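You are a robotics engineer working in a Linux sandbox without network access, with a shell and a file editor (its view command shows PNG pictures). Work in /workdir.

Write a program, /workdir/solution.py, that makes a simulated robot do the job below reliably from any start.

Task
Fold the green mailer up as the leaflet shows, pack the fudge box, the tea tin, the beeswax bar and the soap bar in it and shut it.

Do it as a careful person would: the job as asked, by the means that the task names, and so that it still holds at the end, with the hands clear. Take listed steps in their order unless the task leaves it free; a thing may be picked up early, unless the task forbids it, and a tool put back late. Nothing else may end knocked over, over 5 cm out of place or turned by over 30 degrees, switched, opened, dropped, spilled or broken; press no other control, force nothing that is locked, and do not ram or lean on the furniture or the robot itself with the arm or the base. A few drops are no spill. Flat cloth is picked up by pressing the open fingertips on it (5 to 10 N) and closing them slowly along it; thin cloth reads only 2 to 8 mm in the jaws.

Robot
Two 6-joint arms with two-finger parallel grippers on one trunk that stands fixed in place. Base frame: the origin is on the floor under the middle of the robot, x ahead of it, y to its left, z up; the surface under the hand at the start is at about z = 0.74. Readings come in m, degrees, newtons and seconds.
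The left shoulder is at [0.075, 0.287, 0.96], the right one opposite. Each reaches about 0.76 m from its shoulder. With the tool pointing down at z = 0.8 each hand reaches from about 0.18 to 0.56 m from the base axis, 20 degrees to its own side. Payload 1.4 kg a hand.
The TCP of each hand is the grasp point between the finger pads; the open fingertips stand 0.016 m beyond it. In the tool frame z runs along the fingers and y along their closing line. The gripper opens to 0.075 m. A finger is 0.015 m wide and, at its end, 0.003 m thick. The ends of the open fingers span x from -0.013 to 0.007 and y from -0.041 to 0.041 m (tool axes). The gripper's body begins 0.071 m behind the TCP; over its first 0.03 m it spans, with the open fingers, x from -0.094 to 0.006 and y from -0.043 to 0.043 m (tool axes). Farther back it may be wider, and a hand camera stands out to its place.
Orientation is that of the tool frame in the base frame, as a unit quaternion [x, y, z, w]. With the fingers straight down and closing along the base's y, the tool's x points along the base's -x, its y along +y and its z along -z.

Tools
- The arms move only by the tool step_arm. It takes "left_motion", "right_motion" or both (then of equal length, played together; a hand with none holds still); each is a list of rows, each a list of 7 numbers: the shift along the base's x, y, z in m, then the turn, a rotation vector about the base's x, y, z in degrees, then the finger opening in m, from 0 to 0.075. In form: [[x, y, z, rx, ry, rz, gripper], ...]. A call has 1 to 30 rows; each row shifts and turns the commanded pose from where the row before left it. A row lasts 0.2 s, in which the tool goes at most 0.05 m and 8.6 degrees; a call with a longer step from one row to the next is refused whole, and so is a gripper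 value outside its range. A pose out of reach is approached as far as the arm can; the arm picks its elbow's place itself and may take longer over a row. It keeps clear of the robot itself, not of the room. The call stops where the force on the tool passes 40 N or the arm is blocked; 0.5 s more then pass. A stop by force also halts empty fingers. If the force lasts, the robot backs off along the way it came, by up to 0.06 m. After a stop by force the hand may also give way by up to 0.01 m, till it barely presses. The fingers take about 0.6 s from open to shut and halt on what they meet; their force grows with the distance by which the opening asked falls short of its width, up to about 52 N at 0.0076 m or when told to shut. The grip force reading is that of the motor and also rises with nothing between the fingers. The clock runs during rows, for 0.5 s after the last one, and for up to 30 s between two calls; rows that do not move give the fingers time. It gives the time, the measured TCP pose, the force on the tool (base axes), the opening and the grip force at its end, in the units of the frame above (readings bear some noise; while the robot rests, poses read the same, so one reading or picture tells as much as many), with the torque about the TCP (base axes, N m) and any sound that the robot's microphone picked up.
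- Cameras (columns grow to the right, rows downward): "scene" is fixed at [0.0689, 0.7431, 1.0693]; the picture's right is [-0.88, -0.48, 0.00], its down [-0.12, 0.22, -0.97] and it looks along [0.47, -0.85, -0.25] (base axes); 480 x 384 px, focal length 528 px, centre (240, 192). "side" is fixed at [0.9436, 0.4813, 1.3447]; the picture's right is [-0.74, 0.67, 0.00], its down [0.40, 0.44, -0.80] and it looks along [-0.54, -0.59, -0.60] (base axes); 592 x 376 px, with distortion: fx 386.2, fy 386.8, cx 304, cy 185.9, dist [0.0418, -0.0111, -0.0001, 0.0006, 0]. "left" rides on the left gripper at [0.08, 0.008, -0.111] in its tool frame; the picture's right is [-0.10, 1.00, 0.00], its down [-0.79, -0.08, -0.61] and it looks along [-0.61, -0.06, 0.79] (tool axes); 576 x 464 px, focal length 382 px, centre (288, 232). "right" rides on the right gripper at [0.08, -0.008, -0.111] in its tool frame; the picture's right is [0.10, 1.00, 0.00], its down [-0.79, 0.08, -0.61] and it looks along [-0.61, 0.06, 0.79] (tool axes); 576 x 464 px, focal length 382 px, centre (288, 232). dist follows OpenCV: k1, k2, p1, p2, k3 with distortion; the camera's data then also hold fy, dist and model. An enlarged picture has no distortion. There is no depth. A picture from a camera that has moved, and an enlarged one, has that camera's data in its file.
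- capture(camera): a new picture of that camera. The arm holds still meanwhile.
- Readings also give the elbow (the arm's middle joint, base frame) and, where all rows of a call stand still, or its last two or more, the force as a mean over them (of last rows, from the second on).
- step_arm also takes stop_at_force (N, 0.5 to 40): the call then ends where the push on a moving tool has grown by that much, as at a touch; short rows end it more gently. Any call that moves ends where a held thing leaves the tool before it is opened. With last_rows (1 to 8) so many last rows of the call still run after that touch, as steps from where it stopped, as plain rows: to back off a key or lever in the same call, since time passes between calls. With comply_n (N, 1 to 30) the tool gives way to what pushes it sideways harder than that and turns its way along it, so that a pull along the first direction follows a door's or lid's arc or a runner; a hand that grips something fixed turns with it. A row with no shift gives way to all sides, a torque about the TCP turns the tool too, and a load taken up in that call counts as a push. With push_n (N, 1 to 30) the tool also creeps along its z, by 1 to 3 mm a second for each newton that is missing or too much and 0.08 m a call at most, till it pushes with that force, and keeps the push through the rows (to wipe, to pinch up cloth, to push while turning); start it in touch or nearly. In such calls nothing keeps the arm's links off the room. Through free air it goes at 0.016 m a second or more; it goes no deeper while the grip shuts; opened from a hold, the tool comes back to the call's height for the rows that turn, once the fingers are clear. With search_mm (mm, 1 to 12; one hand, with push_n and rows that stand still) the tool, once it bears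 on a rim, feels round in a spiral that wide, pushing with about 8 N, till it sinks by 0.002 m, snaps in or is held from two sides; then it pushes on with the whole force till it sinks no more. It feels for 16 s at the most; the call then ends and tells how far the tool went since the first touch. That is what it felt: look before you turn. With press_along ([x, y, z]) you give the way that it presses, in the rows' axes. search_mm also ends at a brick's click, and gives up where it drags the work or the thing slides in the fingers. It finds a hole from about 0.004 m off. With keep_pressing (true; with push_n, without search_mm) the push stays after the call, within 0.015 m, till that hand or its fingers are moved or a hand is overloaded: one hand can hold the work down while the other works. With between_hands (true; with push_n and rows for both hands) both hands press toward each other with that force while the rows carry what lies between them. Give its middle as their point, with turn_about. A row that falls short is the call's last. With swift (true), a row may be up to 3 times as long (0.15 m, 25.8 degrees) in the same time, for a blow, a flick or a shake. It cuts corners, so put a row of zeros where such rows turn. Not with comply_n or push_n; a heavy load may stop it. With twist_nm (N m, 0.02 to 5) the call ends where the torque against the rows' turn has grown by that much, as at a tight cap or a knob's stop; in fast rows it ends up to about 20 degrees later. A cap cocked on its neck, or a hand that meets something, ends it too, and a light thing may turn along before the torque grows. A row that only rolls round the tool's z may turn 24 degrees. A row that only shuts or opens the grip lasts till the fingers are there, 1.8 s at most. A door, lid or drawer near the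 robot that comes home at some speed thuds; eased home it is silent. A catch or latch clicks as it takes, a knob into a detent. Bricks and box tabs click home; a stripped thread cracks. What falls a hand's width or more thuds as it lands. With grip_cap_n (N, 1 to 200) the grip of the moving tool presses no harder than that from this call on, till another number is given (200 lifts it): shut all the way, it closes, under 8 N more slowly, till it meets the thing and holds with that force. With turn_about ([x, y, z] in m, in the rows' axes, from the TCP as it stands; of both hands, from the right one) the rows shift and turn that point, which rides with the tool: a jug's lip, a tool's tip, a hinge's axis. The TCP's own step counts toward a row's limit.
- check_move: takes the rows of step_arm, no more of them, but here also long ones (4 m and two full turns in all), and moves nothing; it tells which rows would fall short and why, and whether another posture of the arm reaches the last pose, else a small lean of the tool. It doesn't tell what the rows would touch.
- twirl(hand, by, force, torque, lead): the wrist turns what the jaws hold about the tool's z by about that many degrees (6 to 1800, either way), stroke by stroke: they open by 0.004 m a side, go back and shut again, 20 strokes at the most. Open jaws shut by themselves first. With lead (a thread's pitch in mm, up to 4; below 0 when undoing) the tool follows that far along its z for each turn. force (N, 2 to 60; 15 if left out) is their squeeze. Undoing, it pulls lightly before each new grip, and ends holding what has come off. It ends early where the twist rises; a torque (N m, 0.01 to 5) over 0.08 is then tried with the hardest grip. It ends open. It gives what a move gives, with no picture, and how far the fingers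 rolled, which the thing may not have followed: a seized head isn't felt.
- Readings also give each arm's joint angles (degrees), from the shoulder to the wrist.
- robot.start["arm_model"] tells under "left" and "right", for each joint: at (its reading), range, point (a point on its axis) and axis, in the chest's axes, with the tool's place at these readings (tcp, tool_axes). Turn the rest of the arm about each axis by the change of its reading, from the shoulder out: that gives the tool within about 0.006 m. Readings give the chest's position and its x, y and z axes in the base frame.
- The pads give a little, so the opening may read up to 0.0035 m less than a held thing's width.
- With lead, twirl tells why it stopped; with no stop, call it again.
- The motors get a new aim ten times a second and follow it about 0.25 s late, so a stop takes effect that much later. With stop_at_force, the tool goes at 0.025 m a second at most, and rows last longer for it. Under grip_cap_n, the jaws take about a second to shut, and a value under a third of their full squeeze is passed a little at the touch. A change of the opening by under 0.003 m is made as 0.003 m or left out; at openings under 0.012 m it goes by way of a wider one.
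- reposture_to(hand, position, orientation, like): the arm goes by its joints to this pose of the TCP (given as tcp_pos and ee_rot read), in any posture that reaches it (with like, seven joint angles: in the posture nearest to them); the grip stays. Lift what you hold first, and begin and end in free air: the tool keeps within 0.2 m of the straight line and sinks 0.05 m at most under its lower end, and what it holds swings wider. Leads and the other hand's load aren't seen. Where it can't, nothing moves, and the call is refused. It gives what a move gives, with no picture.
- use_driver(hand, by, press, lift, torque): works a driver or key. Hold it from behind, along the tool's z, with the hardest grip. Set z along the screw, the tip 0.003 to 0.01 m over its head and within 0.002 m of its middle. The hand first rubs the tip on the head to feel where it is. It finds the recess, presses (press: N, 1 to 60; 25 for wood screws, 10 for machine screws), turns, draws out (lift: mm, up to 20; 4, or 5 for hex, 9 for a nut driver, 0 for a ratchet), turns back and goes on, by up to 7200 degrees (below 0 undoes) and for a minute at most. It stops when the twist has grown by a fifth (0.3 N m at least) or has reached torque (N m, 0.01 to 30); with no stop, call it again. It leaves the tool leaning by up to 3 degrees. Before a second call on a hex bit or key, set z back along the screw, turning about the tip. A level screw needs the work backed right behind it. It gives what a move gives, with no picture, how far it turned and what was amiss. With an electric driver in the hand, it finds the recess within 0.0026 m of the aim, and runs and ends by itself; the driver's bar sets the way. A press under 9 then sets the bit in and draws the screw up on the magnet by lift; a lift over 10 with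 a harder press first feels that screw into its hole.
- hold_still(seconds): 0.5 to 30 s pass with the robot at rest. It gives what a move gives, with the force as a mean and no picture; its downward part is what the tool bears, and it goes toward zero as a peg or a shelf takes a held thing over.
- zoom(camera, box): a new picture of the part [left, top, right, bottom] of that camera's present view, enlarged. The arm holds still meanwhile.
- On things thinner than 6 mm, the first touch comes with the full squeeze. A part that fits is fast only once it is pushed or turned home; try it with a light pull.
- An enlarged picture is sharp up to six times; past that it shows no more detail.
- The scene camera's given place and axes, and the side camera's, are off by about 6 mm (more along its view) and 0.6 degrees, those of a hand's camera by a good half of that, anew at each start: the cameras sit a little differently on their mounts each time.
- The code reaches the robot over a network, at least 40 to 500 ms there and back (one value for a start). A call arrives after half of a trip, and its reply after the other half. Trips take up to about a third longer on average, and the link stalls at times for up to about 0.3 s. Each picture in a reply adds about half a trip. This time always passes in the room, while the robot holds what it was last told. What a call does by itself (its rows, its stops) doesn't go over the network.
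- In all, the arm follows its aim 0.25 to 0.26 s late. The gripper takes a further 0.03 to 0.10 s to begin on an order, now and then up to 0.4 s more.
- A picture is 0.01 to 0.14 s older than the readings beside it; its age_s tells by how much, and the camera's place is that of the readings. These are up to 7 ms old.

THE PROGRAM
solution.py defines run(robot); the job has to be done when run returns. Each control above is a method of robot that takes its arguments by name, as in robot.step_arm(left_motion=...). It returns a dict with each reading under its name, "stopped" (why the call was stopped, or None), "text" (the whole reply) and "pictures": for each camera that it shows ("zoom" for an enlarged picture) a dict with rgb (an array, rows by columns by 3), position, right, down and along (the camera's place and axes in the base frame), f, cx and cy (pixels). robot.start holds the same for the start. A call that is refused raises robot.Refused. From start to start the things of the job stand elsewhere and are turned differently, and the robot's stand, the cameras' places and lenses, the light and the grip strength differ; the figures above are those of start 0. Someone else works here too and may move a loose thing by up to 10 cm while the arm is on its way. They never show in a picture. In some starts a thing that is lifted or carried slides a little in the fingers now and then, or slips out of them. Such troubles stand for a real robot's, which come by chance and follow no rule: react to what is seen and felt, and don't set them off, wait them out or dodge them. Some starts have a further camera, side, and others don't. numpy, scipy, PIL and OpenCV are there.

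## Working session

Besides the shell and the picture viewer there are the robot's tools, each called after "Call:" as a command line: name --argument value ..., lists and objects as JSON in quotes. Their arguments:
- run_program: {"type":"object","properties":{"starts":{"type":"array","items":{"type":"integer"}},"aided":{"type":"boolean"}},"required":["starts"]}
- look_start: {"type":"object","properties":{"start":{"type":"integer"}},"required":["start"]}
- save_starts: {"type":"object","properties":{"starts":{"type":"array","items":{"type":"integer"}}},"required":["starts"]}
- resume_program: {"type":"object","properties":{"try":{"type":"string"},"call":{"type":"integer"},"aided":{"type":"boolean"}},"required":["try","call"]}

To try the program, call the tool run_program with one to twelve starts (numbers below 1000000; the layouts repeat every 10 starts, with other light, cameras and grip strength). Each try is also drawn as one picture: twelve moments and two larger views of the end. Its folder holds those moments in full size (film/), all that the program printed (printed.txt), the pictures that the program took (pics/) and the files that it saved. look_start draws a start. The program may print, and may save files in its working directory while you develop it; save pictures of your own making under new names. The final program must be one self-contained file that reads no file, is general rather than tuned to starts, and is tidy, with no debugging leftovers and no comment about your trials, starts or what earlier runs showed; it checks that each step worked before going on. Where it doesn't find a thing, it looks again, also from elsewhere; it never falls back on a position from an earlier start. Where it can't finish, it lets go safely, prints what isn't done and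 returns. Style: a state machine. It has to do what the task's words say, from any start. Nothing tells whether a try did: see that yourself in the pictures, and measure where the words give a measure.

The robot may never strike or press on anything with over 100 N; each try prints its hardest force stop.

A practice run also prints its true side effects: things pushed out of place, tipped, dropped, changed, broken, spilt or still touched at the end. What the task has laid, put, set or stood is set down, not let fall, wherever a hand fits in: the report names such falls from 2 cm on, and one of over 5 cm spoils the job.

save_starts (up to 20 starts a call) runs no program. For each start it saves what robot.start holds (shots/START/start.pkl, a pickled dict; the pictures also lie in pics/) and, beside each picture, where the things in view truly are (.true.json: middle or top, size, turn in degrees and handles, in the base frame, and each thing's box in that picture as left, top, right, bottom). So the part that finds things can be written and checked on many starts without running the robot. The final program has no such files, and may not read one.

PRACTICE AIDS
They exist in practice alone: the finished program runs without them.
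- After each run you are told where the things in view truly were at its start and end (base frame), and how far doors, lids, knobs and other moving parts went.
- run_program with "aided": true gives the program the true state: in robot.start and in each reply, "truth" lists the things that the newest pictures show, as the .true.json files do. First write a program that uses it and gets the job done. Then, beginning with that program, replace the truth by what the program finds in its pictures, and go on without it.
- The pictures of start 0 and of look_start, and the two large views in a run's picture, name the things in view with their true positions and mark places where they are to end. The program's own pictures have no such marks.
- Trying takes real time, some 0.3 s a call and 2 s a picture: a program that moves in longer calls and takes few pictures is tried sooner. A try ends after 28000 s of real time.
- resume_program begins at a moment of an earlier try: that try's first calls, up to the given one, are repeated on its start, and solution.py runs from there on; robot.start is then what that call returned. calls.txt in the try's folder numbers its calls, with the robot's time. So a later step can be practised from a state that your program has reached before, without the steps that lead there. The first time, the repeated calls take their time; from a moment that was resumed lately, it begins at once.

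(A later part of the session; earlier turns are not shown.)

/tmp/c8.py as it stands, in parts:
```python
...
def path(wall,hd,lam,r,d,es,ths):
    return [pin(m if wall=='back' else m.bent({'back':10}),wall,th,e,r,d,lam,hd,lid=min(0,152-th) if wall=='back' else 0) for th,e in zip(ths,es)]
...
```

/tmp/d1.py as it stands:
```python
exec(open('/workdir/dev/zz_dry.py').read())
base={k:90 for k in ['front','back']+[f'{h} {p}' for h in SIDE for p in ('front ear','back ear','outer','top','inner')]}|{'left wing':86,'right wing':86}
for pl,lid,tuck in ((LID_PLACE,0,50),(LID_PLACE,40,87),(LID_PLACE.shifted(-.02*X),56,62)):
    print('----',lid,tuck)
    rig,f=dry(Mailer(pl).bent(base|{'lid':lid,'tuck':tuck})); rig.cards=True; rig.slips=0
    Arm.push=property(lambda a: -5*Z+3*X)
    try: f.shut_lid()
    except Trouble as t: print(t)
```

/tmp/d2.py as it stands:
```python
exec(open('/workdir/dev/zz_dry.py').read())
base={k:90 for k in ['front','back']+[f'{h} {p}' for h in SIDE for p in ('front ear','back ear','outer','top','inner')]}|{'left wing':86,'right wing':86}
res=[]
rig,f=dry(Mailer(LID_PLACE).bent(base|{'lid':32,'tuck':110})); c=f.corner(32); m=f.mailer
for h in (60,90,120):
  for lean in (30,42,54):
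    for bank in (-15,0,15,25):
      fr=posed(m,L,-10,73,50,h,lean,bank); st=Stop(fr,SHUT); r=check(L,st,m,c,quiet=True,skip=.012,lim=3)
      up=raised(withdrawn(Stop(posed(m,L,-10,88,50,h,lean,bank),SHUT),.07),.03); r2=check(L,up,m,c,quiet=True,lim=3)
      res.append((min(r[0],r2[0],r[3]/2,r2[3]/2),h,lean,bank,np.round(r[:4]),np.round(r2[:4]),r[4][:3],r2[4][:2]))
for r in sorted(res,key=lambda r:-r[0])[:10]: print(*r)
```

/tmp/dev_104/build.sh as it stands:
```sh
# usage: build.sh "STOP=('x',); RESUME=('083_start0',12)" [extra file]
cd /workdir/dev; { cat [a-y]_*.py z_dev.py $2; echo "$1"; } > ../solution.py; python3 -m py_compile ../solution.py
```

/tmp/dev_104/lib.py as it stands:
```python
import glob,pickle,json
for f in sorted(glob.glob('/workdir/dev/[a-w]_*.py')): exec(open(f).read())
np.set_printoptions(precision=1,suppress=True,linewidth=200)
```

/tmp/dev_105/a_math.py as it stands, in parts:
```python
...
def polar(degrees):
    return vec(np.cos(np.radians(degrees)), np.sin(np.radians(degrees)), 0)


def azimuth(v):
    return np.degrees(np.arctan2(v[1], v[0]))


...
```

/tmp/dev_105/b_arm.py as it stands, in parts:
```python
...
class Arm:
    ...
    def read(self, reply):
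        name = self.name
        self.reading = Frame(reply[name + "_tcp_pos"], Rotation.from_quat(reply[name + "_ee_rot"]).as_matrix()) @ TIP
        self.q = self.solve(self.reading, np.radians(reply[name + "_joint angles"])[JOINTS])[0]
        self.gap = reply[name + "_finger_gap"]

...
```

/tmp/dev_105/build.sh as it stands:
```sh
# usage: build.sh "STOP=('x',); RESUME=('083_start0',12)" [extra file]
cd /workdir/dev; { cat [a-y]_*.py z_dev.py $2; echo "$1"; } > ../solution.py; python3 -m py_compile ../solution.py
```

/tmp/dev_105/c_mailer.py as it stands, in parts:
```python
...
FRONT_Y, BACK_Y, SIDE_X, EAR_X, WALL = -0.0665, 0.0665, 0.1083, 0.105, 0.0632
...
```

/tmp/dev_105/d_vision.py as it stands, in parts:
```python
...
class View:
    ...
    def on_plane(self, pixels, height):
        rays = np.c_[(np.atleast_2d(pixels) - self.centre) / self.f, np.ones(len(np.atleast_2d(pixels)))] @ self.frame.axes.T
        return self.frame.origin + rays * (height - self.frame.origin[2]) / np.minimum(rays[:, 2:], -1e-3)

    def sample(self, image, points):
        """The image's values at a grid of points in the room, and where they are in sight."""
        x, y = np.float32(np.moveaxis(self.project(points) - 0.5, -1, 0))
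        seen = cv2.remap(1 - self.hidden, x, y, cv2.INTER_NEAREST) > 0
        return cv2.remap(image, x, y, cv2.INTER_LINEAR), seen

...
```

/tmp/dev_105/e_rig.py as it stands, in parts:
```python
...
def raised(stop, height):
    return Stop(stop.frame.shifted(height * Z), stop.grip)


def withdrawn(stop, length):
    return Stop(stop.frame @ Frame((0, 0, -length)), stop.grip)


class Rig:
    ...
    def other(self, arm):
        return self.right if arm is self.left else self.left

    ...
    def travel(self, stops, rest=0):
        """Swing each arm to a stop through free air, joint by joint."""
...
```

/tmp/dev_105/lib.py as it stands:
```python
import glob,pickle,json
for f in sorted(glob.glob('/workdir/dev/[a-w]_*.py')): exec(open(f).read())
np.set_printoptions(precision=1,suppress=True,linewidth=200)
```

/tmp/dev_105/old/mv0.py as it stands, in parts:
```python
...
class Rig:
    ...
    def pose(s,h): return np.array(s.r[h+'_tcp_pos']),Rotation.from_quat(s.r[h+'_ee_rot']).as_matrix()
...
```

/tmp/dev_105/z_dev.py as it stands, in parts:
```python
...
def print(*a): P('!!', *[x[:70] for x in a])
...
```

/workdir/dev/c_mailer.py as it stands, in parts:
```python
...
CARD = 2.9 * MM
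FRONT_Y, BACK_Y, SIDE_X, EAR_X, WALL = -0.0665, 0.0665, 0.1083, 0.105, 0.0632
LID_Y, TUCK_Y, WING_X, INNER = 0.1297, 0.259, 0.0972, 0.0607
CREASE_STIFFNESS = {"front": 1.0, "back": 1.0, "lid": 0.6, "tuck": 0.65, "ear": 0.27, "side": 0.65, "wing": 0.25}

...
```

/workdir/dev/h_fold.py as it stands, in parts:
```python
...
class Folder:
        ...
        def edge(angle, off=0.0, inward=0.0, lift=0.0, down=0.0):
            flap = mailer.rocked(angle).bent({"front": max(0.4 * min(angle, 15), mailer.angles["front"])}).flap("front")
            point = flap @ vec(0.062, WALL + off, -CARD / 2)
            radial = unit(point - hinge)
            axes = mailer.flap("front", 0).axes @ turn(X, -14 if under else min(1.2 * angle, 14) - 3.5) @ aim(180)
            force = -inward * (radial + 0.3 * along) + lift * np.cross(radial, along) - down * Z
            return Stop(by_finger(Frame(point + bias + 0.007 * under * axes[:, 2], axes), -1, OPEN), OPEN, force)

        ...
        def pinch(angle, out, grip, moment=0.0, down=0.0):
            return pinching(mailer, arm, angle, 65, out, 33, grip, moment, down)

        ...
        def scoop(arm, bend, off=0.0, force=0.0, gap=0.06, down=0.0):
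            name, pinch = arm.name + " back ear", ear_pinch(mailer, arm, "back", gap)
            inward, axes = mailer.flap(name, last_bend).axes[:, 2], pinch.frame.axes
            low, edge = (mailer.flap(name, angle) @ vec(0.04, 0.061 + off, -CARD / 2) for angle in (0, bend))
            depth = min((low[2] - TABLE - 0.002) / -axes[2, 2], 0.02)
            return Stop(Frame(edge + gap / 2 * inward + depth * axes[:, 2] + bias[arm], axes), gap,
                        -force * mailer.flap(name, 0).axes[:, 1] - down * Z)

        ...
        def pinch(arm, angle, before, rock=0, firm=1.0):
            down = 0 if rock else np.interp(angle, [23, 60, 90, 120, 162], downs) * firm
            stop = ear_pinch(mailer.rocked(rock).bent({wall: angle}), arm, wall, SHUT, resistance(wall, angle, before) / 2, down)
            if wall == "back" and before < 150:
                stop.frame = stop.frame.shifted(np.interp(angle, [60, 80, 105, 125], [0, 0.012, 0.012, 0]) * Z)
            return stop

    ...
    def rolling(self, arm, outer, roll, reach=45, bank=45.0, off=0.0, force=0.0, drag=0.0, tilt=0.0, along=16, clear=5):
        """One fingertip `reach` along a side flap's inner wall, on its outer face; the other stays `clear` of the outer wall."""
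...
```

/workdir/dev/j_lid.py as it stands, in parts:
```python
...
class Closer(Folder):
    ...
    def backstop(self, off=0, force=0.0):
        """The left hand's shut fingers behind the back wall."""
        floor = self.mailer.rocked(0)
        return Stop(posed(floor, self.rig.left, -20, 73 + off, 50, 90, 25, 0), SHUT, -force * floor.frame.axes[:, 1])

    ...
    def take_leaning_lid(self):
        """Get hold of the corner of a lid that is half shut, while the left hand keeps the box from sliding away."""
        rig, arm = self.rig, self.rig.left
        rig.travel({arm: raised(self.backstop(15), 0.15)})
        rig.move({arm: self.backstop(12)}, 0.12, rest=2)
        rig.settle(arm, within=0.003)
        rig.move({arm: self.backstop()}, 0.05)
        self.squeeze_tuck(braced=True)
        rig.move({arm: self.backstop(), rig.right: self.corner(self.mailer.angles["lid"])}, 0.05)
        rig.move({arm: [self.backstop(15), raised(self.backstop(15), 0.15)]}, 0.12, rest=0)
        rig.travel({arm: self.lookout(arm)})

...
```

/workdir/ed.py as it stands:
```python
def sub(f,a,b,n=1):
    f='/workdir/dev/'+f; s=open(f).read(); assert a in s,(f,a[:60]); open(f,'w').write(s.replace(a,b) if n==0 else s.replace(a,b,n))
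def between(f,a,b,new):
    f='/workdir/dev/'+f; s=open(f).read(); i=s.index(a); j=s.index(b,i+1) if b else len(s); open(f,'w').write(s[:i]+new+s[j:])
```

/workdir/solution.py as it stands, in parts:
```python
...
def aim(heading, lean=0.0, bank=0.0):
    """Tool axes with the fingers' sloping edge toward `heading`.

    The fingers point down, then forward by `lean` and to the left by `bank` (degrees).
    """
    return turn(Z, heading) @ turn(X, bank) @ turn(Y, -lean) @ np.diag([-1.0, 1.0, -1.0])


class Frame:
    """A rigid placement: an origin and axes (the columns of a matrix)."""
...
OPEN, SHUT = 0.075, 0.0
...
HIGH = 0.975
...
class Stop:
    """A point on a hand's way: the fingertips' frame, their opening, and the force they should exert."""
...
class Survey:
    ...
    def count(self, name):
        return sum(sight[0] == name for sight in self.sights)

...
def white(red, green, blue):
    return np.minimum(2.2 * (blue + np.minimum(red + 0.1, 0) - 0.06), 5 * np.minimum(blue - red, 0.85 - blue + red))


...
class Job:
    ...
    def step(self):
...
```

```bash
cd /workdir; sed -i 's/for h in (60,90,120)/for h in (70,80,90,105)/; s/for lean in (30,42,54)/for lean in (35,45,55)/; s/for bank in (-15,0,15,25)/for bank in (20,30,40)/; s/-10,73,50/-10,71,50/' /tmp/d2.py; timeout 250 python3 /tmp/d2.py 2>&1 | cut -c1-220
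```

```text
25.265695277659887 70 55 40 [ 29. 197.  16.  64.] [ 25. 218.  77. 100.] [(-1, 'back', 'finger'), (-1, 'lid', 'finger')] []
23.0 70 55 30 [ 35. 197.  18.  46.] [ 31. 214.  82.  79.] [(-1, 'back', 'finger'), (-1, 'lid', 'rail'), (2, 'left outer', 'cam')] []
22.5 70 45 30 [ 35. 210.  41.  45.] [ 24. 235. 114.  66.] [(-1, 'back', 'finger'), (-1, 'lid', 'rail')] []
22.412084286072925 80 55 30 [ 30. 222.  18.  49.] [ 22. 249.  82.  85.] [(-1, 'lid', 'rail'), (0, 'back', 'finger')] []
14.5 80 55 20 [ 36. 224.  20.  29.] [ 33. 245.  87.  66.] [(-1, 'back', 'finger'), (-1, 'lid', 'rail')] []
14.26429751469399 90 55 20 [ 30. 230.  20.  33.] [ 14. 255.  87.  72.] [(-1, 'back', 'finger'), (-1, 'lid', 'rail')] []
13.0 70 35 20 [ 29. 217.  71.  26.] [ 17. 247. 154.  29.] [(-1, 'back', 'finger'), (-1, 'lid', 'finger')] []
12.5 70 55 20 [ 42. 196.  20.  25.] [ 37. 207.  87.  59.] [(-1, 'back', 'finger'), (-1, 'left outer', 'cam'), (-1, 'lid', 'finger')] []
11.5 80 45 20 [ 32. 233.  45.  23.] [ 20. 259. 122.  46.] [(-1, 'back', 'finger'), (-1, 'lid', 'rail')] []
11.0 70 45 20 [ 43. 207.  45.  22.] [ 37. 225. 122.  40.] [(-1, 'back', 'finger'), (-1, 'lid', 'rail')] []
```

```bash
cd /workdir; python3 - <<'E'
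from ed import *
sub('j_lid.py','-20, 73 + off, 50, 90, 25, 0)','-10, 72 + off, 50, 70, 48, 38)')
sub('j_lid.py','''        rig.travel({arm: raised(self.backstop(15), 0.15)})
''','''        away = raised(withdrawn(self.backstop(15), 0.07), 0.04)
        rig.travel({arm: away})
''')
sub('j_lid.py','[self.backstop(15), raised(self.backstop(15), 0.15)]','[self.backstop(15), away]')
E
cd dev; sh build.sh "STOP=(); RESUME=None; TRIES=3"; timeout 200 python3 /tmp/d1.py 2>&1 | cut -c1-150 | grep 'lean\|---\|squeeze' | tail -34
cat [a-y]_*.py > /tmp/clean.py; python3 - <<'E'
import ast,re,collections
src=open('/tmp/clean.py').read(); t=ast.parse(src)
words=collections.Counter(re.findall(r'\w+',src))
for n in ast.walk(t):
    if isinstance(n,(ast.FunctionDef,ast.ClassDef)) and words[n.name]<2 and not n.name.startswith('__'): print('unused def',n.name)
    if isinstance(n,ast.FunctionDef):
        loads={x.id for x in ast.walk(n) if isinstance(x,ast.Name) and isinstance(x.ctx,ast.Load)}
        for a in n.args.args:
            if a.arg not in loads and a.arg!='self': print('unused arg',n.name,a.arg)
        for x in ast.walk(n):
            if isinstance(x,ast.Name) and isinstance(x.ctx,ast.Store) and x.id not in loads and x.id!='_': print('unused var',n.name,x.id)
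    if isinstance(n,(ast.Import,ast.ImportFrom)):
        for a in n.names:
            if words[(a.asname or a.name)]<2: print('unused import',a.name)
    if isinstance(n,ast.Attribute) and isinstance(n.ctx,ast.Store) and words[n.attr]<2: print('unused attr',n.attr)
for n in t.body:
    if isinstance(n,ast.Assign):
        for x in ast.walk(n):
            if isinstance(x,ast.Name) and isinstance(x.ctx,ast.Store) and words[x.id]<2: print('unused const',x.id)
L=src.split('\n'); print(len(L), sum(len(l)>132 for l in L), max(map(len,L)))
print(src[:1500])
E
```

```text
squeeze_tuck:102 r [0]5:tuck/finger,9:lid/finger
squeeze_tuck:102 l [0]-1:back/finger,-1:lid/finger,10:left outer/cam
squeeze_tuck:105 r [0]-1:tuck/finger,5:lid/finger
squeeze_tuck:105 l [0]-1:back/finger,-1:lid/finger,10:left outer/cam
squeeze_tuck:105 r [0]-1:tuck/finger,3:lid/finger
squeeze_tuck:105 l [0]-1:back/finger,-1:lid/finger,10:left outer/cam
squeeze_tuck:105 r [0]-1:tuck/finger,2:lid/finger
squeeze_tuck:105 l [0]-1:back/finger,-1:lid/finger,10:left outer/cam
take_leaning_lid:133 l [0]-1:back/finger,-1:lid/finger,10:left outer/cam
take_leaning_lid:133 r [0]-1:tuck/finger,2:lid/finger
take_leaning_lid:134 l [0]10:left outer/cam
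take_leaning_lid:135 l
---- 56 62
take_leaning_lid:128 l
take_leaning_lid:129 l [0]10:back/finger,10:left outer/cam
take_leaning_lid:131 l [0]-1:back/finger,-1:lid/finger,10:left outer/cam
squeeze_tuck:99 r
squeeze_tuck:100 r
squeeze_tuck:102 r [0]4:tuck/finger
squeeze_tuck:102 l [0]-1:back/finger,-1:lid/finger,10:left outer/cam
squeeze_tuck:105 r [0]1:tuck/finger
squeeze_tuck:105 l [0]-1:back/finger,-1:lid/finger,10:left outer/cam
squeeze_tuck:105 r [0]-1:tuck/finger,8:lid/finger
squeeze_tuck:105 l [0]-1:back/finger,-1:lid/finger,10:left outer/cam
squeeze_tuck:105 r [0]-1:tuck/finger,5:lid/finger
squeeze_tuck:105 l [0]-1:back/finger,-1:lid/finger,10:left outer/cam
squeeze_tuck:105 r [0]-1:tuck/finger,3:lid/finger
squeeze_tuck:105 l [0]-1:back/finger,-1:lid/finger,10:left outer/cam
squeeze_tuck:105 r [0]-1:tuck/finger,2:lid/finger
squeeze_tuck:105 l [0]-1:back/finger,-1:lid/finger,10:left outer/cam
take_leaning_lid:133 l [0]-1:back/finger,-1:lid/finger,10:left outer/cam
take_leaning_lid:133 r [0]-1:tuck/finger,2:lid/finger
take_leaning_lid:134 l [0]10:left outer/cam
take_leaning_lid:135 l
unused def polar
unused arg white green
unused def on_plane
unused const EAR_X
unused const LID_Y
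unused const TUCK_Y
unused const WING_X
unused const INNER
2478 19 148
import re
from collections import Counter, namedtuple
from contextlib import suppress
from functools import cached_property, partial
from itertools import product

import cv2
import numpy as np
from scipy.spatial import cKDTree
from scipy.spatial.transform import Rotation

# ---------------------------------------------------------------- geometry

X, Y, Z = np.eye(3)
MM = 0.001
CUBE = np.array([(x, y, z) for x in (-1, 1) for y in (-1, 1) for z in (-1, 1)])


def vec(*values):
    return np.array(values, float)


def unit(v):
    return v / np.linalg.norm(v)


def rot(v):
    """Rotation matrix of a rotation vector in radians."""
    return cv2.Rodrigues(np.asarray(v, float))[0]


def turn(axis, degrees):
    return rot(np.asarray(axis, float) * np.radians(degrees))


def rotvec(matrix):
    return Rotation.from_matrix(matrix).as_rotvec()


def orthonormal(matrix):
    u, _, vt = np.linalg.svd(matrix)
    return u @ vt


def wrap(degrees):
    return (degrees + 180) % 360 - 180


def polar(degrees):
    return vec(np.cos(np.radians(degrees)), np.sin(np.radians(degrees)), 0)


def azimuth(v):
    return np.degrees(np.arctan2(v[1], v[0]))


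def aim(heading, lean=0.0, bank=0.0):
    """Tool axes with the fingers' sloping edge toward `heading`.

    The fingers point down, then forward by `lean` and to the left by `bank` (degrees).
    """
    return turn(Z, heading) @ turn(X, bank) @ turn(Y, -lean) @ np.diag([-1.0, 1.0, -1.0])


class Frame:
    """A rigid placement: an origin a
```

```bash
cd /workdir/dev; grep -n -B1 -A7 'def on_plane' d_vision.py; grep -n -A3 'def white\|def yellow\|def azure\|def crimson' i_goods.py; grep -n '.\{133,\}' [a-y]_*.py | cut -c1-200; grep -n 'polar\|on_plane\|EAR_X\|LID_Y\|TUCK_Y\|WING_X\|INNER' z*.py lib.py | cut -c1-80; grep -n '#' [a-y]_*.py | grep -v -- '-----' | cut -c1-170
```

```text
22-
23:    def on_plane(self, pixels, height):
24-        rays = np.c_[(np.atleast_2d(pixels) - self.centre) / self.f, np.ones(len(np.atleast_2d(pixels)))] @ self.frame.axes.T
25-        return self.frame.origin + rays * (height - self.frame.origin[2]) / np.minimum(rays[:, 2:], -1e-3)
26-
27-    def sample(self, image, points):
28-        """The image's values at a grid of points in the room, and where they are in sight."""
29-        x, y = np.float32(np.moveaxis(self.project(points) - 0.5, -1, 0))
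30-        seen = cv2.remap(1 - self.hidden, x, y, cv2.INTER_NEAREST) > 0
123:def yellow(red, green, blue):
124-    return 2.2 * (np.minimum(red, green) - blue + 0.5 * np.maximum(green, 0) - 0.1)
125-
126-
127:def azure(red, green, blue):
128-    return 2.2 * (np.minimum(blue - red, 3 * (blue - green)) - 0.5)
129-
130-
131:def white(red, green, blue):
132-    return np.minimum(2.2 * (blue + np.minimum(red + 0.1, 0) - 0.06), 5 * np.minimum(blue - red, 0.85 - blue + red))
133-
134-
135:def crimson(red, green, blue):
136-    return 2.5 * (np.minimum(red - green, 0.35 + 2 * (blue - green)) - 0.15)
137-
138-
e_rig.py:95:                length = max(np.linalg.norm(step[:3]), 0.2 * np.linalg.norm(step[3:]), 0.003 * np.linalg.norm(stop.load - last.load))
g_place.py:60:            tolls, landing = toll[:, None] + np.zeros(places.shape), place[:, None] + facing[:, None] * (self.spot - 0.014 * self.inward)
g_place.py:68:            cells = np.c_[places.real.ravel()[order] / 0.012, places.imag.ravel()[order] / 0.012, np.angle(facings.ravel()[order]) / 0.08]
g_place.py:81:        rig, poses = self.rig, [self.after(flat(frame.origin), flat(frame.axes[:, 0]), share, push) for share in np.linspace(0, 1, 5)]
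h_fold.py:153:            rig.move({arm: [edge(0, -0.002, down=1.5), edge(0, 0, 5, down=2), edge(0, 0, 5, down=15), edge(0, 0, 8, down=15)]}, 0.06)
h_fold.py:211:        rig.move({arm: [pinch(angle, held, SHUT, min(0.8, angle / 120), min(16, angle / 6)) for angle in np.linspace(70, most, 6)]}, 0.1, rest=2)
h_fold.py:213:        rig.move({arm: [pinch(rest + 25, held, SHUT, 0.45, 12), pinch(rest + 10, held, SHUT, 0.2, 7), pinch(rest, held, SHUT, 0, 2)]}, 0.1)
h_fold.py:244:        rig.move({arm: [scoop(arm, 0, 0.01, down=1), scoop(arm, 0, 0, 1, down=1), scoop(arm, 0, 0, 3, down=1)] for arm in arms}, 0.05)
h_fold.py:268:        rig.move({arm: [pinch(arm, angle, 164) for angle in (148, 135, 120, 105)] + [pinch(arm, rest, 164, firm=0.3)] for arm in arms}, 0.1, rest=2)
h_fold.py:273:            rig.move({arm: [ear_pinch(mailer.bent({wall: 78}), arm, wall, SHUT, bend=bend) for bend in (10, 35, 60, 30)] for arm in arms}, 0.12)
h_fold.py:280:        self.rig.move({arm: [withdrawn(spot, 0.045), raised(withdrawn(spot, 0.05), 0.04)] for arm, spot in spots.items()}, 0.1, rest=0)
h_fold.py:372:        rig.move({arm: [self.rolling(arm, 65, 10, 44, off=4), self.rolling(arm, 45, 5, 44, off=6), self.rolling(arm, 30, 0, 50, off=12),
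h_fold.py:397:                            for angle, more, force in ((50, 10, 0.7), (70, 16, 1), (88, 22, 1.2), (90, 42, 1.4), (90, 60, 1.7))]}, 0.08)
h_fold.py:451:                rig.move({arm: [self.rolling(arm, 90, *pose, 0.9 * pose[0] / pose[1], 2.5 * (pose[0] > 120)) for pose in way]}, 0.08)
h_fold.py:459:                self.locked |= {"front", "back"} | {f"{arm.name} {part}" for part in ("front ear", "back ear", "outer", "top", "inner")}
i_goods.py:69:        inner, outer = (cv2.GaussianBlur(shade * seen, (0, 0), size) / (cv2.GaussianBlur(seen, (0, 0), size) + 0.05) for size in (3, 9))
j_lid.py:17:            rig.move({arm: [self.tuck_pinch(arm, max(tuck, now), -3, SHUT, down) for tuck, down in way] for arm in arms}, 0.08, rest=2)
k_pack.py:29:            rig.travel({arm: Stop(Frame((x, arm.side * (y + 0.02 * shift), HIGH), aim(arm.side * (heading + 15 * shift), lean)), SHUT)
k_pack.py:236:        crowding = np.linalg.norm(good.frame.origin - self.berth(mailer, good)) > 0.013 and not all(other.packed for other in self.goods)
b_arm.py:9:BODY_EDGE = vec(0.006, 0, -0.087)                 # the front edge of the gripper's body, from the fingertips
b_arm.py:11:TRUNK = vec(0.162, 0.85)                          # the x and z of the trunk's upper front edge
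b_arm.py:12:STIFFNESS = vec(80, 80, 80, 10, 10, 10)           # N m per radian, joint by joint
b_arm.py:13:DRAG = np.radians([0.2, 0.8, 0.55, 0.33, 0.38, 0.48])  # how far a joint trails its command
b_arm.py:14:FLEX = np.radians([0.06, 0.05, 0.1, 0.66, 0.6, 0.6])    # radians per N m, unseen by the readings
b_arm.py:17:# The arm's error terms and their spreads: joint zeros, sag, backlash, base and camera mount.
c_mailer.py:4:# Its frame: the origin under the middle of the floor, x to its right side, y toward the lid.
d_vision.py:121:STOPS = {"lid": 93, "left outer": 93, "right outer": 93, "front": 102, "back": 102}    # no crease rests beyond these
d_vision.py:160:# A fit with the share of edges that it explains; its merit is less where the views show wood in place of card.
d_vision.py:236:        hue = blue - red - 0.3 * green    # wood is redder in the shade and paler in the sun
f_calib.py:5:# How the left hand looks at the blank: heading, lean, bank, height, and the x and y of the aim from the blank's middle.
g_place.py:4:# Points of the table's plane are complex numbers here, and so are turns.
g_place.py:7:# Places on the blank's right half where a finger can push (mm), and the way each edge faces (degrees).
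h_fold.py:4:# Poses are given in mm and degrees for the right hand, and are mirrored for the left one.
h_fold.py:7:NEAR_PLACE = WORKPLACE.shifted(-0.019 * X)    # for the back ears, which are the hardest to reach
h_fold.py:10:PRESS_PLACE = WORKPLACE.shifted(0.03 * X)     # where a hand that leans far keeps clear of the trunk
h_fold.py:11:LOOKOUTS = [(0.33, 0.27, 70), (0.36, 0.3, 55), (0.31, 0.24, 45)]    # x, y and heading
h_fold.py:41:# How an ear is pinched to overfold its wall: the place on it, the tool's slant, the ear's angle by the wall's.
h_fold.py:46:# The hand's heading, lean and bank while it pushes an ear, by the ear's angle.
h_fold.py:51:# The way of the finger that rolls an inner wall: the roll, its reach along the wall, the hand's bank and its offset.
h_fold.py:52:# Toward the end it slides down the wall, which makes the narrow top strip turn with it.
h_fold.py:199:        for out in np.arange(first, 15, -6):    # till the floor is felt on the table, which tells where the wall is held
k_pack.py:7:# Where the left hand looks over the table from: x, y, heading and lean.
```

```bash
cd /workdir; python3 - <<'E'
from ed import *
import re
between('d_vision.py','    def on_plane(','    def sample(','')
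between('a_math.py','def polar(','def azimuth(','')
sub('c_mailer.py','''FRONT_Y, BACK_Y, SIDE_X, EAR_X, WALL = -0.0665, 0.0665, 0.1083, 0.105, 0.0632
LID_Y, TUCK_Y, WING_X, INNER = 0.1297, 0.259, 0.0972, 0.0607
''','''FRONT_Y, BACK_Y, SIDE_X, WALL = -0.0665, 0.0665, 0.1083, 0.0632
''')
sub('i_goods.py','def white(red, green, blue):','def white(red, _green, blue):')
def brk(f,a,b):
    # break the line holding a+b between them, aligned under the innermost open bracket
    p='/workdir/dev/'+f; s=open(p).read(); assert s.count(a+' '+b)==1,(f,a,b,s.count(a+' '+b))
    i=s.index(a+' '+b)+len(a); ls=s.rfind('\n',0,i)+1; st=[]
    for k,ch in enumerate(s[ls:i]):
        if ch in '([{': st.append(k)
        elif ch in ')]}' and st: st.pop()
    assert st,(f,a)
    open(p,'w').write(s[:i]+'\n'+' '*(st[-1]+1)+s[i+1:])
brk('e_rig.py','0.2 * np.linalg.norm(step[3:]),','0.003 *')
sub('g_place.py','tolls, landing = toll[:, None] + np.zeros(places.shape), place','tolls = toll[:, None] + np.zeros(places.shape)\n            landing = place')
brk('g_place.py','places.imag.ravel()[order] / 0.012,','np.angle')
brk('g_place.py','share, push)','for share in')
brk('h_fold.py','edge(0, 0, 5, down=2),','edge(0, 0, 5, down=15)')
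brk('h_fold.py','min(16, angle / 6))','for angle')
brk('h_fold.py','SHUT, 0.2, 7),','pinch(rest, held')
brk('h_fold.py','scoop(arm, 0, 0, 3, down=1)]','for arm')
brk('h_fold.py','164, firm=0.3)]','for arm')
brk('h_fold.py','(10, 35, 60, 30)]','for arm')
brk('h_fold.py','0.05), 0.04)]','for arm, spot')
sub('h_fold.py','''self.rolling(arm, 45, 5, 44, off=6), self.rolling(arm, 30, 0, 50, off=12),
                        self.rolling''','''self.rolling(arm, 45, 5, 44, off=6),
                        self.rolling(arm, 30, 0, 50, off=12), self.rolling''')
brk('h_fold.py','(88, 22, 1.2),','(90, 42')
brk('h_fold.py','2.5 * (pose[0] > 120))','for pose')
sub('h_fold.py','''self.locked |= {"front", "back"} | {f"{arm''','''self.locked |= {"front", "back"}
                self.locked |= {f"{arm''')
brk('i_goods.py','+ 0.05)','for size')
brk('j_lid.py','for tuck, down in way]','for arm')
sub('k_pack.py','''> 0.013 and not all(other.packed''','''> 0.013
        crowding = crowding and not all(other.packed''')
E
sed -n 26,32p dev/k_pack.py; sed -n 232,243p dev/k_pack.py; sed -n 56,64p dev/g_place.py; cd dev; cat [a-y]_*.py > ../solution.py; python3 -m py_compile ../solution.py && python3 -c "
import sys; sys.path.insert(0,'/workdir'); import solution; print('ok')"; grep -c '' ../solution.py; grep -n 'truth\|pickle\|open(' ../solution.py
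```

```text
        rig, arms, views = self.rig, self.rig.arms.values(), []
        shift, self.scans = (0, 1, -1)[self.scans % 3], self.scans + 1
        for x, y, heading, lean in SCAN:
            rig.travel({arm: Stop(Frame((x, arm.side * (y + 0.02 * shift), HIGH), aim(arm.side * (heading + 15 * shift), lean)), SHUT)
                        for arm in arms}, rest=3)
            views += [rig.look(arm) for arm in arms]
        self.bare = bare_table(views)

    def is_askew(self, good, mailer):
        """Whether a packed good lies where the lid's flaps or the next goods have to go."""
        x, y, _ = (mailer.frame.inverse() @ good.corners(good.frame)).T
        crowding = np.linalg.norm(good.frame.origin - self.berth(mailer, good)) > 0.013
        crowding = crowding and not all(other.packed for other in self.goods)
        return np.abs(x).max() > 0.093 or y.min() < -0.056 or crowding

    def nudge(self, good, mailer):
        """Slide a packed good to where it belongs; the fingertips feel for its top."""
        rig, start = self.rig, good.frame.origin + good.size[2] * Z
        arm = rig.left if (mailer.frame.inverse() @ start)[0] < 0 else rig.right
                reach = np.abs(finger[..., None] - shoulders).min(-1)
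                extent = (places[..., None] + facings[..., None] * self.hull).real
                allowed = allowed & (finger.real > target.origin[0] - 0.04) & (reach < 0.53) & (extent.min(-1) > near)
                allowed &= (extent.max(-1) < far) & (places.real > min(target.origin[0] - 0.02, frame.origin[0] - 0.003))
            tolls = toll[:, None] + np.zeros(places.shape)
            landing = place[:, None] + facing[:, None] * (self.spot - 0.014 * self.inward)
            for obstacle in obstacles:
                local = (obstacle - places) / facings
                tolls += 0.08 * np.clip(1 - PATTERN.distance(np.stack([local.real, local.imag], -1)) / 0.05, 0, 1)
ok
2485
132:    """One arm: its kinematics as read, and the errors that lie between reading and truth."""
```

```bash
cd /workdir; python3 - <<'E'
from ed import *
sub('k_pack.py','''Stop(Frame((x, arm.side * (y + 0.02 * shift), HIGH), aim(arm.side * (heading + 15 * shift), lean)), SHUT)
                        for arm''','''Stop(Frame((x, arm.side * (y + 0.02 * shift), HIGH),
                                        aim(arm.side * (heading + 15 * shift), lean)), SHUT) for arm''')
E
cd dev; cat [a-y]_*.py > ../solution.py; python3 -m py_compile ../solution.py; cp -r /workdir/dev /tmp/dev_106; cp ../solution.py /tmp/solution_106.py
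```

```text
(no output)
```

Call:
run_program --starts '[106,109,100,104]' --aided false

```text
start 106: the program ran to its end; ended at 1463 s after 802 calls; force stops 0; side effects: none; picture: runs/106_start106/film.png
truly, at the start (base frame, m): green mailer middle [0.464, -0.091, 0.741], turned -24.0 degrees; fudge box middle [0.485, 0.286, 0.749], turned 89.0 degrees; green mailer inside top [0.466, -0.087, 0.743], turned -24.0 degrees; tea tin middle [0.335, 0.156, 0.749], turned 124.0 degrees; beeswax bar middle [0.448, -0.435, 0.748], turned 170.0 degrees; soap bar middle [0.571, -0.41, 0.749], turned 138.0 degrees; green mailer left inner wall middle [0.273, -0.007, 0.741], turned to 0.0 degrees (shut 90.0, open 0.0); green mailer left wall top middle [0.304, -0.021, 0.741], turned to 0.0 degrees (shut 90.0, open 0.0); green mailer left back ear middle [0.38, 0.052, 0.741], turned to 0.0 degrees (shut 90.0, open 0.0); green mailer left outer wall middle [0.336, -0.035, 0.741], turned to 0.0 degrees (shut 90.0, open 0.0); green mailer left lid wing middle [0.432, 0.137, 0.741], turned to 0.0 degrees (shut 90.0, open 0.0); green mailer left front ear middle [0.302, -0.125, 0.741], turned to -0.0 degrees (shut 90.0, open 0.0); green mailer back wall middle [0.504, -0.001, 0.741], turned to -0.0 degrees (shut 90.0, open 0.0); green mailer front wall middle [0.425, -0.18, 0.741], turned to 0.0 degrees (shut 90.0, open 0.0); green mailer lid middle [0.542, 0.087, 0.741], turned to 0.0 degrees (shut 90.0, open 0.0); green mailer tuck flap middle [0.58, 0.172, 0.741], turned to -0.0 degrees (shut 90.0, open 0.0)
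truly, at the end (base frame, m): green mailer middle [0.39, 0.004, 0.741], turned -89.0 degrees; fudge box middle [0.37, 0.064, 0.752], turned -178.0 degrees; green mailer inside top [0.394, 0.004, 0.743], turned -89.0 degrees; tea tin middle [0.373, -0.003, 0.752], turned -176.0 degrees; beeswax bar middle [0.432, 0.001, 0.751], turned -86.0 degrees; soap bar middle [0.38, -0.054, 0.752], turned -176.0 degrees; green mailer left wall top middle [0.388, 0.109, 0.805], turned to 86.9 degrees (shut 90.0, open 0.0); green mailer right wall top middle [0.392, -0.101, 0.805], turned to 89.0 degrees (shut 90.0, open 0.0); green mailer left front ear middle [0.351, 0.108, 0.772], turned to 89.6 degrees (shut 90.0, open 0.0); green mailer left outer wall middle [0.388, 0.112, 0.773], turned to 89.6 degrees (shut 90.0, open 0.0); green mailer left lid wing middle [0.387, 0.101, 0.779], turned to 89.1 degrees (shut 90.0, open 0.0); green mailer left inner wall middle [0.388, 0.105, 0.774], turned to 92.4 degrees (shut 90.0, open 0.0); green mailer right front ear middle [0.355, -0.102, 0.772], turned to 89.6 degrees (shut 90.0, open 0.0); green mailer right outer wall middle [0.392, -0.105, 0.773], turned to 89.6 degrees (shut 90.0, open 0.0); green mailer left back ear middle [0.424, 0.11, 0.771], turned to 89.6 degrees (shut 90.0, open 0.0); green mailer right lid wing middle [0.391, -0.094, 0.779], turned to 89.1 degrees (shut 90.0, open 0.0)
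truly, parts that move: green mailer left inner wall turns from 90 (shut) to 0 (open) degrees: 0 at the start, 0 to 108.9 on the way, 92.4 at the end; green mailer left wall top turns from 90 (shut) to 0 (open) degrees: 0 at the start, 0 to 98 on the way, 86.9 at the end; green mailer left back ear turns from 90 (shut) to 0 (open) degrees: 0 at the start, -15.4 to 144.8 on the way, 89.6 at the end; green mailer left outer wall turns from 90 (shut) to 0 (open) degrees: 0 at the start, 0 to 90.4 on the way, 89.6 at the end; green mailer left lid wing turns from 90 (shut) to 0 (open) degrees: 0 at the start, -2.4 to 163.2 on the way, 89.1 at the end; green mailer left front ear turns from 90 (shut) to 0 (open) degrees: -0 at the start, -36.1 to 156.1 on the way, 89.6 at the end; green mailer back wall turns from 90 (shut) to 0 (open) degrees: -0 at the start, -0 to 92 on the way, 91.1 at the end; green mailer front wall turns from 90 (shut) to 0 (open) degrees: 0 at the start, 0 to 151.8 on the way, 89.2 at the end
raise back: the arm stopped short: stopped in row 4 (left hand): the arm was blocked; the commanded pose is now the measured one
roll sides: the inner wall has not rolled in
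roll sides: the arm stopped short: stopped in row 14 (left hand): the arm was blocked; the commanded pose is now the measured one
pack: the tea tin is not where it was
start tuck: the arm stopped short: stopped in row 5 (left hand): the arm was blocked; the commanded pose is now the measured one

start 109: the program ran to its end; ended at 1092 s after 661 calls; force stops 0; side effects: none; picture: runs/106_start109/film.png
truly, at the start (base frame, m): green mailer middle [0.428, 0.058, 0.741], turned 146.0 degrees; fudge box middle [0.338, 0.342, 0.749], turned -99.0 degrees; green mailer inside top [0.426, 0.054, 0.743], turned 146.0 degrees; tea tin middle [0.544, 0.437, 0.749], turned 77.0 degrees; beeswax bar middle [0.429, -0.282, 0.748], turned -104.0 degrees; soap bar middle [0.54, -0.233, 0.749], turned 55.0 degrees; green mailer right front ear middle [0.37, 0.213, 0.741], turned to -0.0 degrees (shut 90.0, open 0.0); green mailer right wall top middle [0.283, 0.155, 0.741], turned to 0.0 degrees (shut 90.0, open 0.0); green mailer right outer wall middle [0.312, 0.136, 0.741], turned to 0.0 degrees (shut 90.0, open 0.0); green mailer right inner wall middle [0.255, 0.174, 0.741], turned to 0.0 degrees (shut 90.0, open 0.0); green mailer front wall middle [0.483, 0.139, 0.741], turned to 0.0 degrees (shut 90.0, open 0.0); green mailer right back ear middle [0.262, 0.053, 0.741], turned to 0.0 degrees (shut 90.0, open 0.0); green mailer back wall middle [0.374, -0.024, 0.741], turned to -0.0 degrees (shut 90.0, open 0.0); green mailer right lid wing middle [0.219, -0.038, 0.741], turned to 0.0 degrees (shut 90.0, open 0.0); green mailer tuck flap middle [0.268, -0.181, 0.741], turned to -0.0 degrees (shut 90.0, open 0.0); green mailer left lid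 wing middle [0.419, -0.172, 0.741], turned to 0.0 degrees (shut 90.0, open 0.0)
truly, at the end (base frame, m): green mailer middle [0.374, -0.007, 0.741], turned -89.0 degrees; fudge box middle [0.355, 0.052, 0.752], turned -178.0 degrees; green mailer inside top [0.378, -0.007, 0.743], turned -89.0 degrees; tea tin middle [0.356, -0.012, 0.752], turned 1.0 degrees; beeswax bar middle [0.414, -0.01, 0.751], turned -87.0 degrees; soap bar middle [0.369, -0.071, 0.752], turned 2.0 degrees; green mailer right wall top middle [0.377, -0.112, 0.805], turned to 87.7 degrees (shut 90.0, open 0.0); green mailer left wall top middle [0.372, 0.098, 0.805], turned to 88.7 degrees (shut 90.0, open 0.0); green mailer right front ear middle [0.34, -0.113, 0.772], turned to 89.6 degrees (shut 90.0, open 0.0); green mailer right outer wall middle [0.377, -0.115, 0.773], turned to 89.6 degrees (shut 90.0, open 0.0); green mailer right lid wing middle [0.376, -0.104, 0.779], turned to 89.1 degrees (shut 90.0, open 0.0); green mailer right inner wall middle [0.377, -0.108, 0.774], turned to 91.6 degrees (shut 90.0, open 0.0); green mailer left outer wall middle [0.372, 0.102, 0.773], turned to 89.6 degrees (shut 90.0, open 0.0); green mailer left front ear middle [0.335, 0.097, 0.772], turned to 89.6 degrees (shut 90.0, open 0.0); green mailer left lid wing middle [0.371, 0.09, 0.779], turned to 89.1 degrees (shut 90.0, open 0.0); green mailer left inner wall middle [0.372, 0.094, 0.774], turned to 90.6 degrees (shut 90.0, open 0.0)
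truly, parts that move: green mailer right front ear turns from 90 (shut) to 0 (open) degrees: -0 at the start, -35.8 to 153.7 on the way, 89.6 at the end; green mailer right wall top turns from 90 (shut) to 0 (open) degrees: 0 at the start, -0.1 to 90.1 on the way, 87.7 at the end; green mailer right outer wall turns from 90 (shut) to 0 (open) degrees: 0 at the start, 0 to 90.4 on the way, 89.6 at the end; green mailer right inner wall turns from 90 (shut) to 0 (open) degrees: 0 at the start, -0.1 to 120.6 on the way, 91.6 at the end; green mailer front wall turns from 90 (shut) to 0 (open) degrees: 0 at the start, 0 to 132.3 on the way, 89.2 at the end; green mailer right back ear turns from 90 (shut) to 0 (open) degrees: 0 at the start, -17.1 to 144.5 on the way, 89.6 at the end; green mailer back wall turns from 90 (shut) to 0 (open) degrees: -0 at the start, -0 to 91.5 on the way, 91.1 at the end; green mailer right lid wing turns from 90 (shut) to 0 (open) degrees: 0 at the start, -3.7 to 161.9 on the way, 89.1 at the end

start 100: the program ran to its end; ended at 1070 s after 659 calls; force stops 0; side effects: none; picture: runs/106_start100/film.png
truly, at the start (base frame, m): green mailer middle [0.453, 0.0, 0.741], turned -147.0 degrees; fudge box middle [0.4, 0.282, 0.749], turned -10.0 degrees; green mailer inside top [0.455, -0.003, 0.743], turned -147.0 degrees; tea tin middle [0.587, 0.245, 0.749], turned 179.0 degrees; beeswax bar middle [0.386, -0.454, 0.748], turned -100.0 degrees; soap bar middle [0.293, -0.324, 0.749], turned 179.0 degrees; green mailer right back ear middle [0.393, -0.154, 0.741], turned to 0.0 degrees (shut 90.0, open 0.0); green mailer right wall top middle [0.306, -0.095, 0.741], turned to 0.0 degrees (shut 90.0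, open 0.0); green mailer right inner wall middle [0.278, -0.114, 0.741], turned to 0.0 degrees (shut 90.0, open 0.0); green mailer right outer wall middle [0.335, -0.076, 0.741], turned to 0.0 degrees (shut 90.0, open 0.0); green mailer right lid wing middle [0.459, -0.23, 0.741], turned to 0.0 degrees (shut 90.0, open 0.0); green mailer back wall middle [0.506, -0.082, 0.741], turned to -0.0 degrees (shut 90.0, open 0.0); green mailer right front ear middle [0.287, 0.007, 0.741], turned to -0.0 degrees (shut 90.0, open 0.0); green mailer lid middle [0.559, -0.162, 0.741], turned to 0.0 degrees (shut 90.0, open 0.0); green mailer tuck flap middle [0.61, -0.24, 0.741], turned to -0.0 degrees (shut 90.0, open 0.0); green mailer front wall middle [0.399, 0.082, 0.741], turned to 0.0 degrees (shut 90.0, open 0.0)
truly, at the end (base frame, m): green mailer middle [0.385, -0.01, 0.741], turned -89.0 degrees; green mailer inside top [0.389, -0.01, 0.743], turned -89.0 degrees; tea tin middle [0.372, -0.012, 0.752], turned -180.0 degrees; beeswax bar middle [0.428, -0.014, 0.751], turned -89.0 degrees; soap bar middle [0.375, -0.068, 0.752], turned -176.0 degrees; green mailer right wall top middle [0.387, -0.116, 0.805], turned to 87.4 degrees (shut 90.0, open 0.0); green mailer left wall top middle [0.384, 0.095, 0.805], turned to 88.7 degrees (shut 90.0, open 0.0); green mailer right front ear middle [0.35, -0.116, 0.772], turned to 89.6 degrees (shut 90.0, open 0.0); green mailer left front ear middle [0.347, 0.094, 0.772], turned to 89.6 degrees (shut 90.0, open 0.0); green mailer left outer wall middle [0.384, 0.098, 0.773], turned to 89.6 degrees (shut 90.0, open 0.0); green mailer right outer wall middle [0.387, -0.119, 0.773], turned to 89.6 degrees (shut 90.0, open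 0.0); green mailer right lid wing middle [0.386, -0.108, 0.779], turned to 89.1 degrees (shut 90.0, open 0.0); green mailer left lid wing middle [0.383, 0.087, 0.779], turned to 89.1 degrees (shut 90.0, open 0.0); green mailer right inner wall middle [0.387, -0.112, 0.774], turned to 91.9 degrees (shut 90.0, open 0.0); green mailer left inner wall middle [0.384, 0.091, 0.774], turned to 90.7 degrees (shut 90.0, open 0.0); green mailer left back ear middle [0.42, 0.095, 0.771], turned to 89.6 degrees (shut 90.0, open 0.0)
truly, parts that move: green mailer right back ear turns from 90 (shut) to 0 (open) degrees: 0 at the start, -17.4 to 149.1 on the way, 89.6 at the end; green mailer right wall top turns from 90 (shut) to 0 (open) degrees: 0 at the start, 0 to 90.3 on the way, 87.4 at the end; green mailer right inner wall turns from 90 (shut) to 0 (open) degrees: 0 at the start, 0 to 122.9 on the way, 91.9 at the end; green mailer right outer wall turns from 90 (shut) to 0 (open) degrees: 0 at the start, 0 to 90.5 on the way, 89.6 at the end; green mailer right lid wing turns from 90 (shut) to 0 (open) degrees: 0 at the start, -4.7 to 164 on the way, 89.1 at the end; green mailer back wall turns from 90 (shut) to 0 (open) degrees: -0 at the start, -0 to 92 on the way, 91.2 at the end; green mailer right front ear turns from 90 (shut) to 0 (open) degrees: -0 at the start, -36.3 to 152.7 on the way, 89.6 at the end; green mailer lid turns from 90 (shut) to 0 (open) degrees: 0 at the start, -3.4 to 90.9 on the way, 90.9 at the end

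start 104: the program ran to its end; ended at 1238 s after 705 calls; force stops 0; side effects: none; picture: runs/106_start104/film.png
truly, at the start (base frame, m): green mailer middle [0.433, -0.01, 0.741], turned -111.0 degrees; fudge box middle [0.356, 0.246, 0.749], turned -53.0 degrees; green mailer inside top [0.436, -0.011, 0.743], turned -111.0 degrees; tea tin middle [0.486, 0.392, 0.749], turned 112.0 degrees; beeswax bar middle [0.4, -0.333, 0.748], turned -3.0 degrees; soap bar middle [0.68, -0.422, 0.749], turned 9.0 degrees; green mailer front wall middle [0.342, 0.026, 0.741], turned to 0.0 degrees (shut 90.0, open 0.0); green mailer left front ear middle [0.392, 0.151, 0.741], turned to -0.0 degrees (shut 90.0, open 0.0); green mailer right front ear middle [0.293, -0.1, 0.741], turned to -0.0 degrees (shut 90.0, open 0.0); green mailer left outer wall middle [0.484, 0.121, 0.741], turned to 0.0 degrees (shut 90.0, open 0.0); green mailer left wall top middle [0.496, 0.153, 0.741], turned to 0.0 degrees (shut 90.0, open 0.0); green mailer left inner wall middle [0.509, 0.185, 0.741], turned to 0.0 degrees (shut 90.0, open 0.0); green mailer right outer wall middle [0.382, -0.14, 0.741], turned to 0.0 degrees (shut 90.0, open 0.0); green mailer right wall top middle [0.369, -0.173, 0.741], turned to 0.0 degrees (shut 90.0, open 0.0); green mailer right inner wall middle [0.357, -0.204, 0.741], turned to 0.0 degrees (shut 90.0, open 0.0); green mailer back wall middle [0.524, -0.045, 0.741], turned to -0.0 degrees (shut 90.0, open 0.0)
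truly, at the end (base frame, m): green mailer middle [0.383, 0.002, 0.741], turned -91.0 degrees; fudge box middle [0.367, 0.062, 0.752], turned -1.0 degrees; green mailer inside top [0.387, 0.002, 0.743], turned -91.0 degrees; tea tin middle [0.368, 0.0, 0.752], turned 178.0 degrees; beeswax bar middle [0.424, -0.009, 0.751], turned 88.0 degrees; soap bar middle [0.365, -0.06, 0.752], turned -1.0 degrees; green mailer left wall top middle [0.385, 0.107, 0.805], turned to 89.6 degrees (shut 90.0, open 0.0); green mailer right wall top middle [0.381, -0.103, 0.805], turned to 82.5 degrees (shut 90.0, open 0.0); green mailer left front ear middle [0.348, 0.108, 0.772], turned to 89.6 degrees (shut 90.0, open 0.0); green mailer left outer wall middle [0.385, 0.11, 0.773], turned to 89.6 degrees (shut 90.0, open 0.0); green mailer left lid wing middle [0.385, 0.099, 0.779], turned to 89.1 degrees (shut 90.0, open 0.0); green mailer right front ear middle [0.344, -0.103, 0.772], turned to 89.6 degrees (shut 90.0, open 0.0); green mailer left inner wall middle [0.385, 0.103, 0.774], turned to 89.8 degrees (shut 90.0, open 0.0); green mailer right outer wall middle [0.381, -0.107, 0.773], turned to 89.6 degrees (shut 90.0, open 0.0); green mailer right lid wing middle [0.381, -0.096, 0.779], turned to 89.1 degrees (shut 90.0, open 0.0); green mailer right inner wall middle [0.381, -0.1, 0.774], turned to 96.8 degrees (shut 90.0, open 0.0)
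truly, parts that move: green mailer front wall turns from 90 (shut) to 0 (open) degrees: 0 at the start, 0 to 151.8 on the way, 89.3 at the end; green mailer left front ear turns from 90 (shut) to 0 (open) degrees: -0 at the start, -36.4 to 151 on the way, 89.6 at the end; green mailer right front ear turns from 90 (shut) to 0 (open) degrees: -0 at the start, -35.3 to 150.8 on the way, 89.6 at the end; green mailer left outer wall turns from 90 (shut) to 0 (open) degrees: 0 at the start, 0 to 90.4 on the way, 89.6 at the end; green mailer left wall top turns from 90 (shut) to 0 (open) degrees: 0 at the start, 0 to 98 on the way, 89.6 at the end; green mailer left inner wall turns from 90 (shut) to 0 (open) degrees: 0 at the start, -0.1 to 102.2 on the way, 89.8 at the end; green mailer right outer wall turns from 90 (shut) to 0 (open) degrees: 0 at the start, 0 to 90.5 on the way, 89.6 at the end; green mailer right wall top turns from 90 (shut) to 0 (open) degrees: 0 at the start, 0 to 84.4 on the way, 82.5 at the end
clear table: something is in the way of a hand
roll sides: the arm stopped short: stopped in row 14 (left hand): the arm was blocked; the commanded pose is now the measured one
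```

```bash
cd /workdir; for d in runs/106_*; do echo $d; cat $d/printed.txt | cut -c1-150; done
```

```text
runs/106_start100
runs/106_start104
clear table: something is in the way of a hand
roll sides: the arm stopped short: stopped in row 14 (left hand): the arm was blocked; the commanded pose is now the measured one
runs/106_start106
raise back: the arm stopped short: stopped in row 4 (left hand): the arm was blocked; the commanded pose is now the measured one
roll sides: the inner wall has not rolled in
roll sides: the arm stopped short: stopped in row 14 (left hand): the arm was blocked; the commanded pose is now the measured one
pack: the tea tin is not where it was
start tuck: the arm stopped short: stopped in row 5 (left hand): the arm was blocked; the commanded pose is now the measured one
runs/106_start109
```

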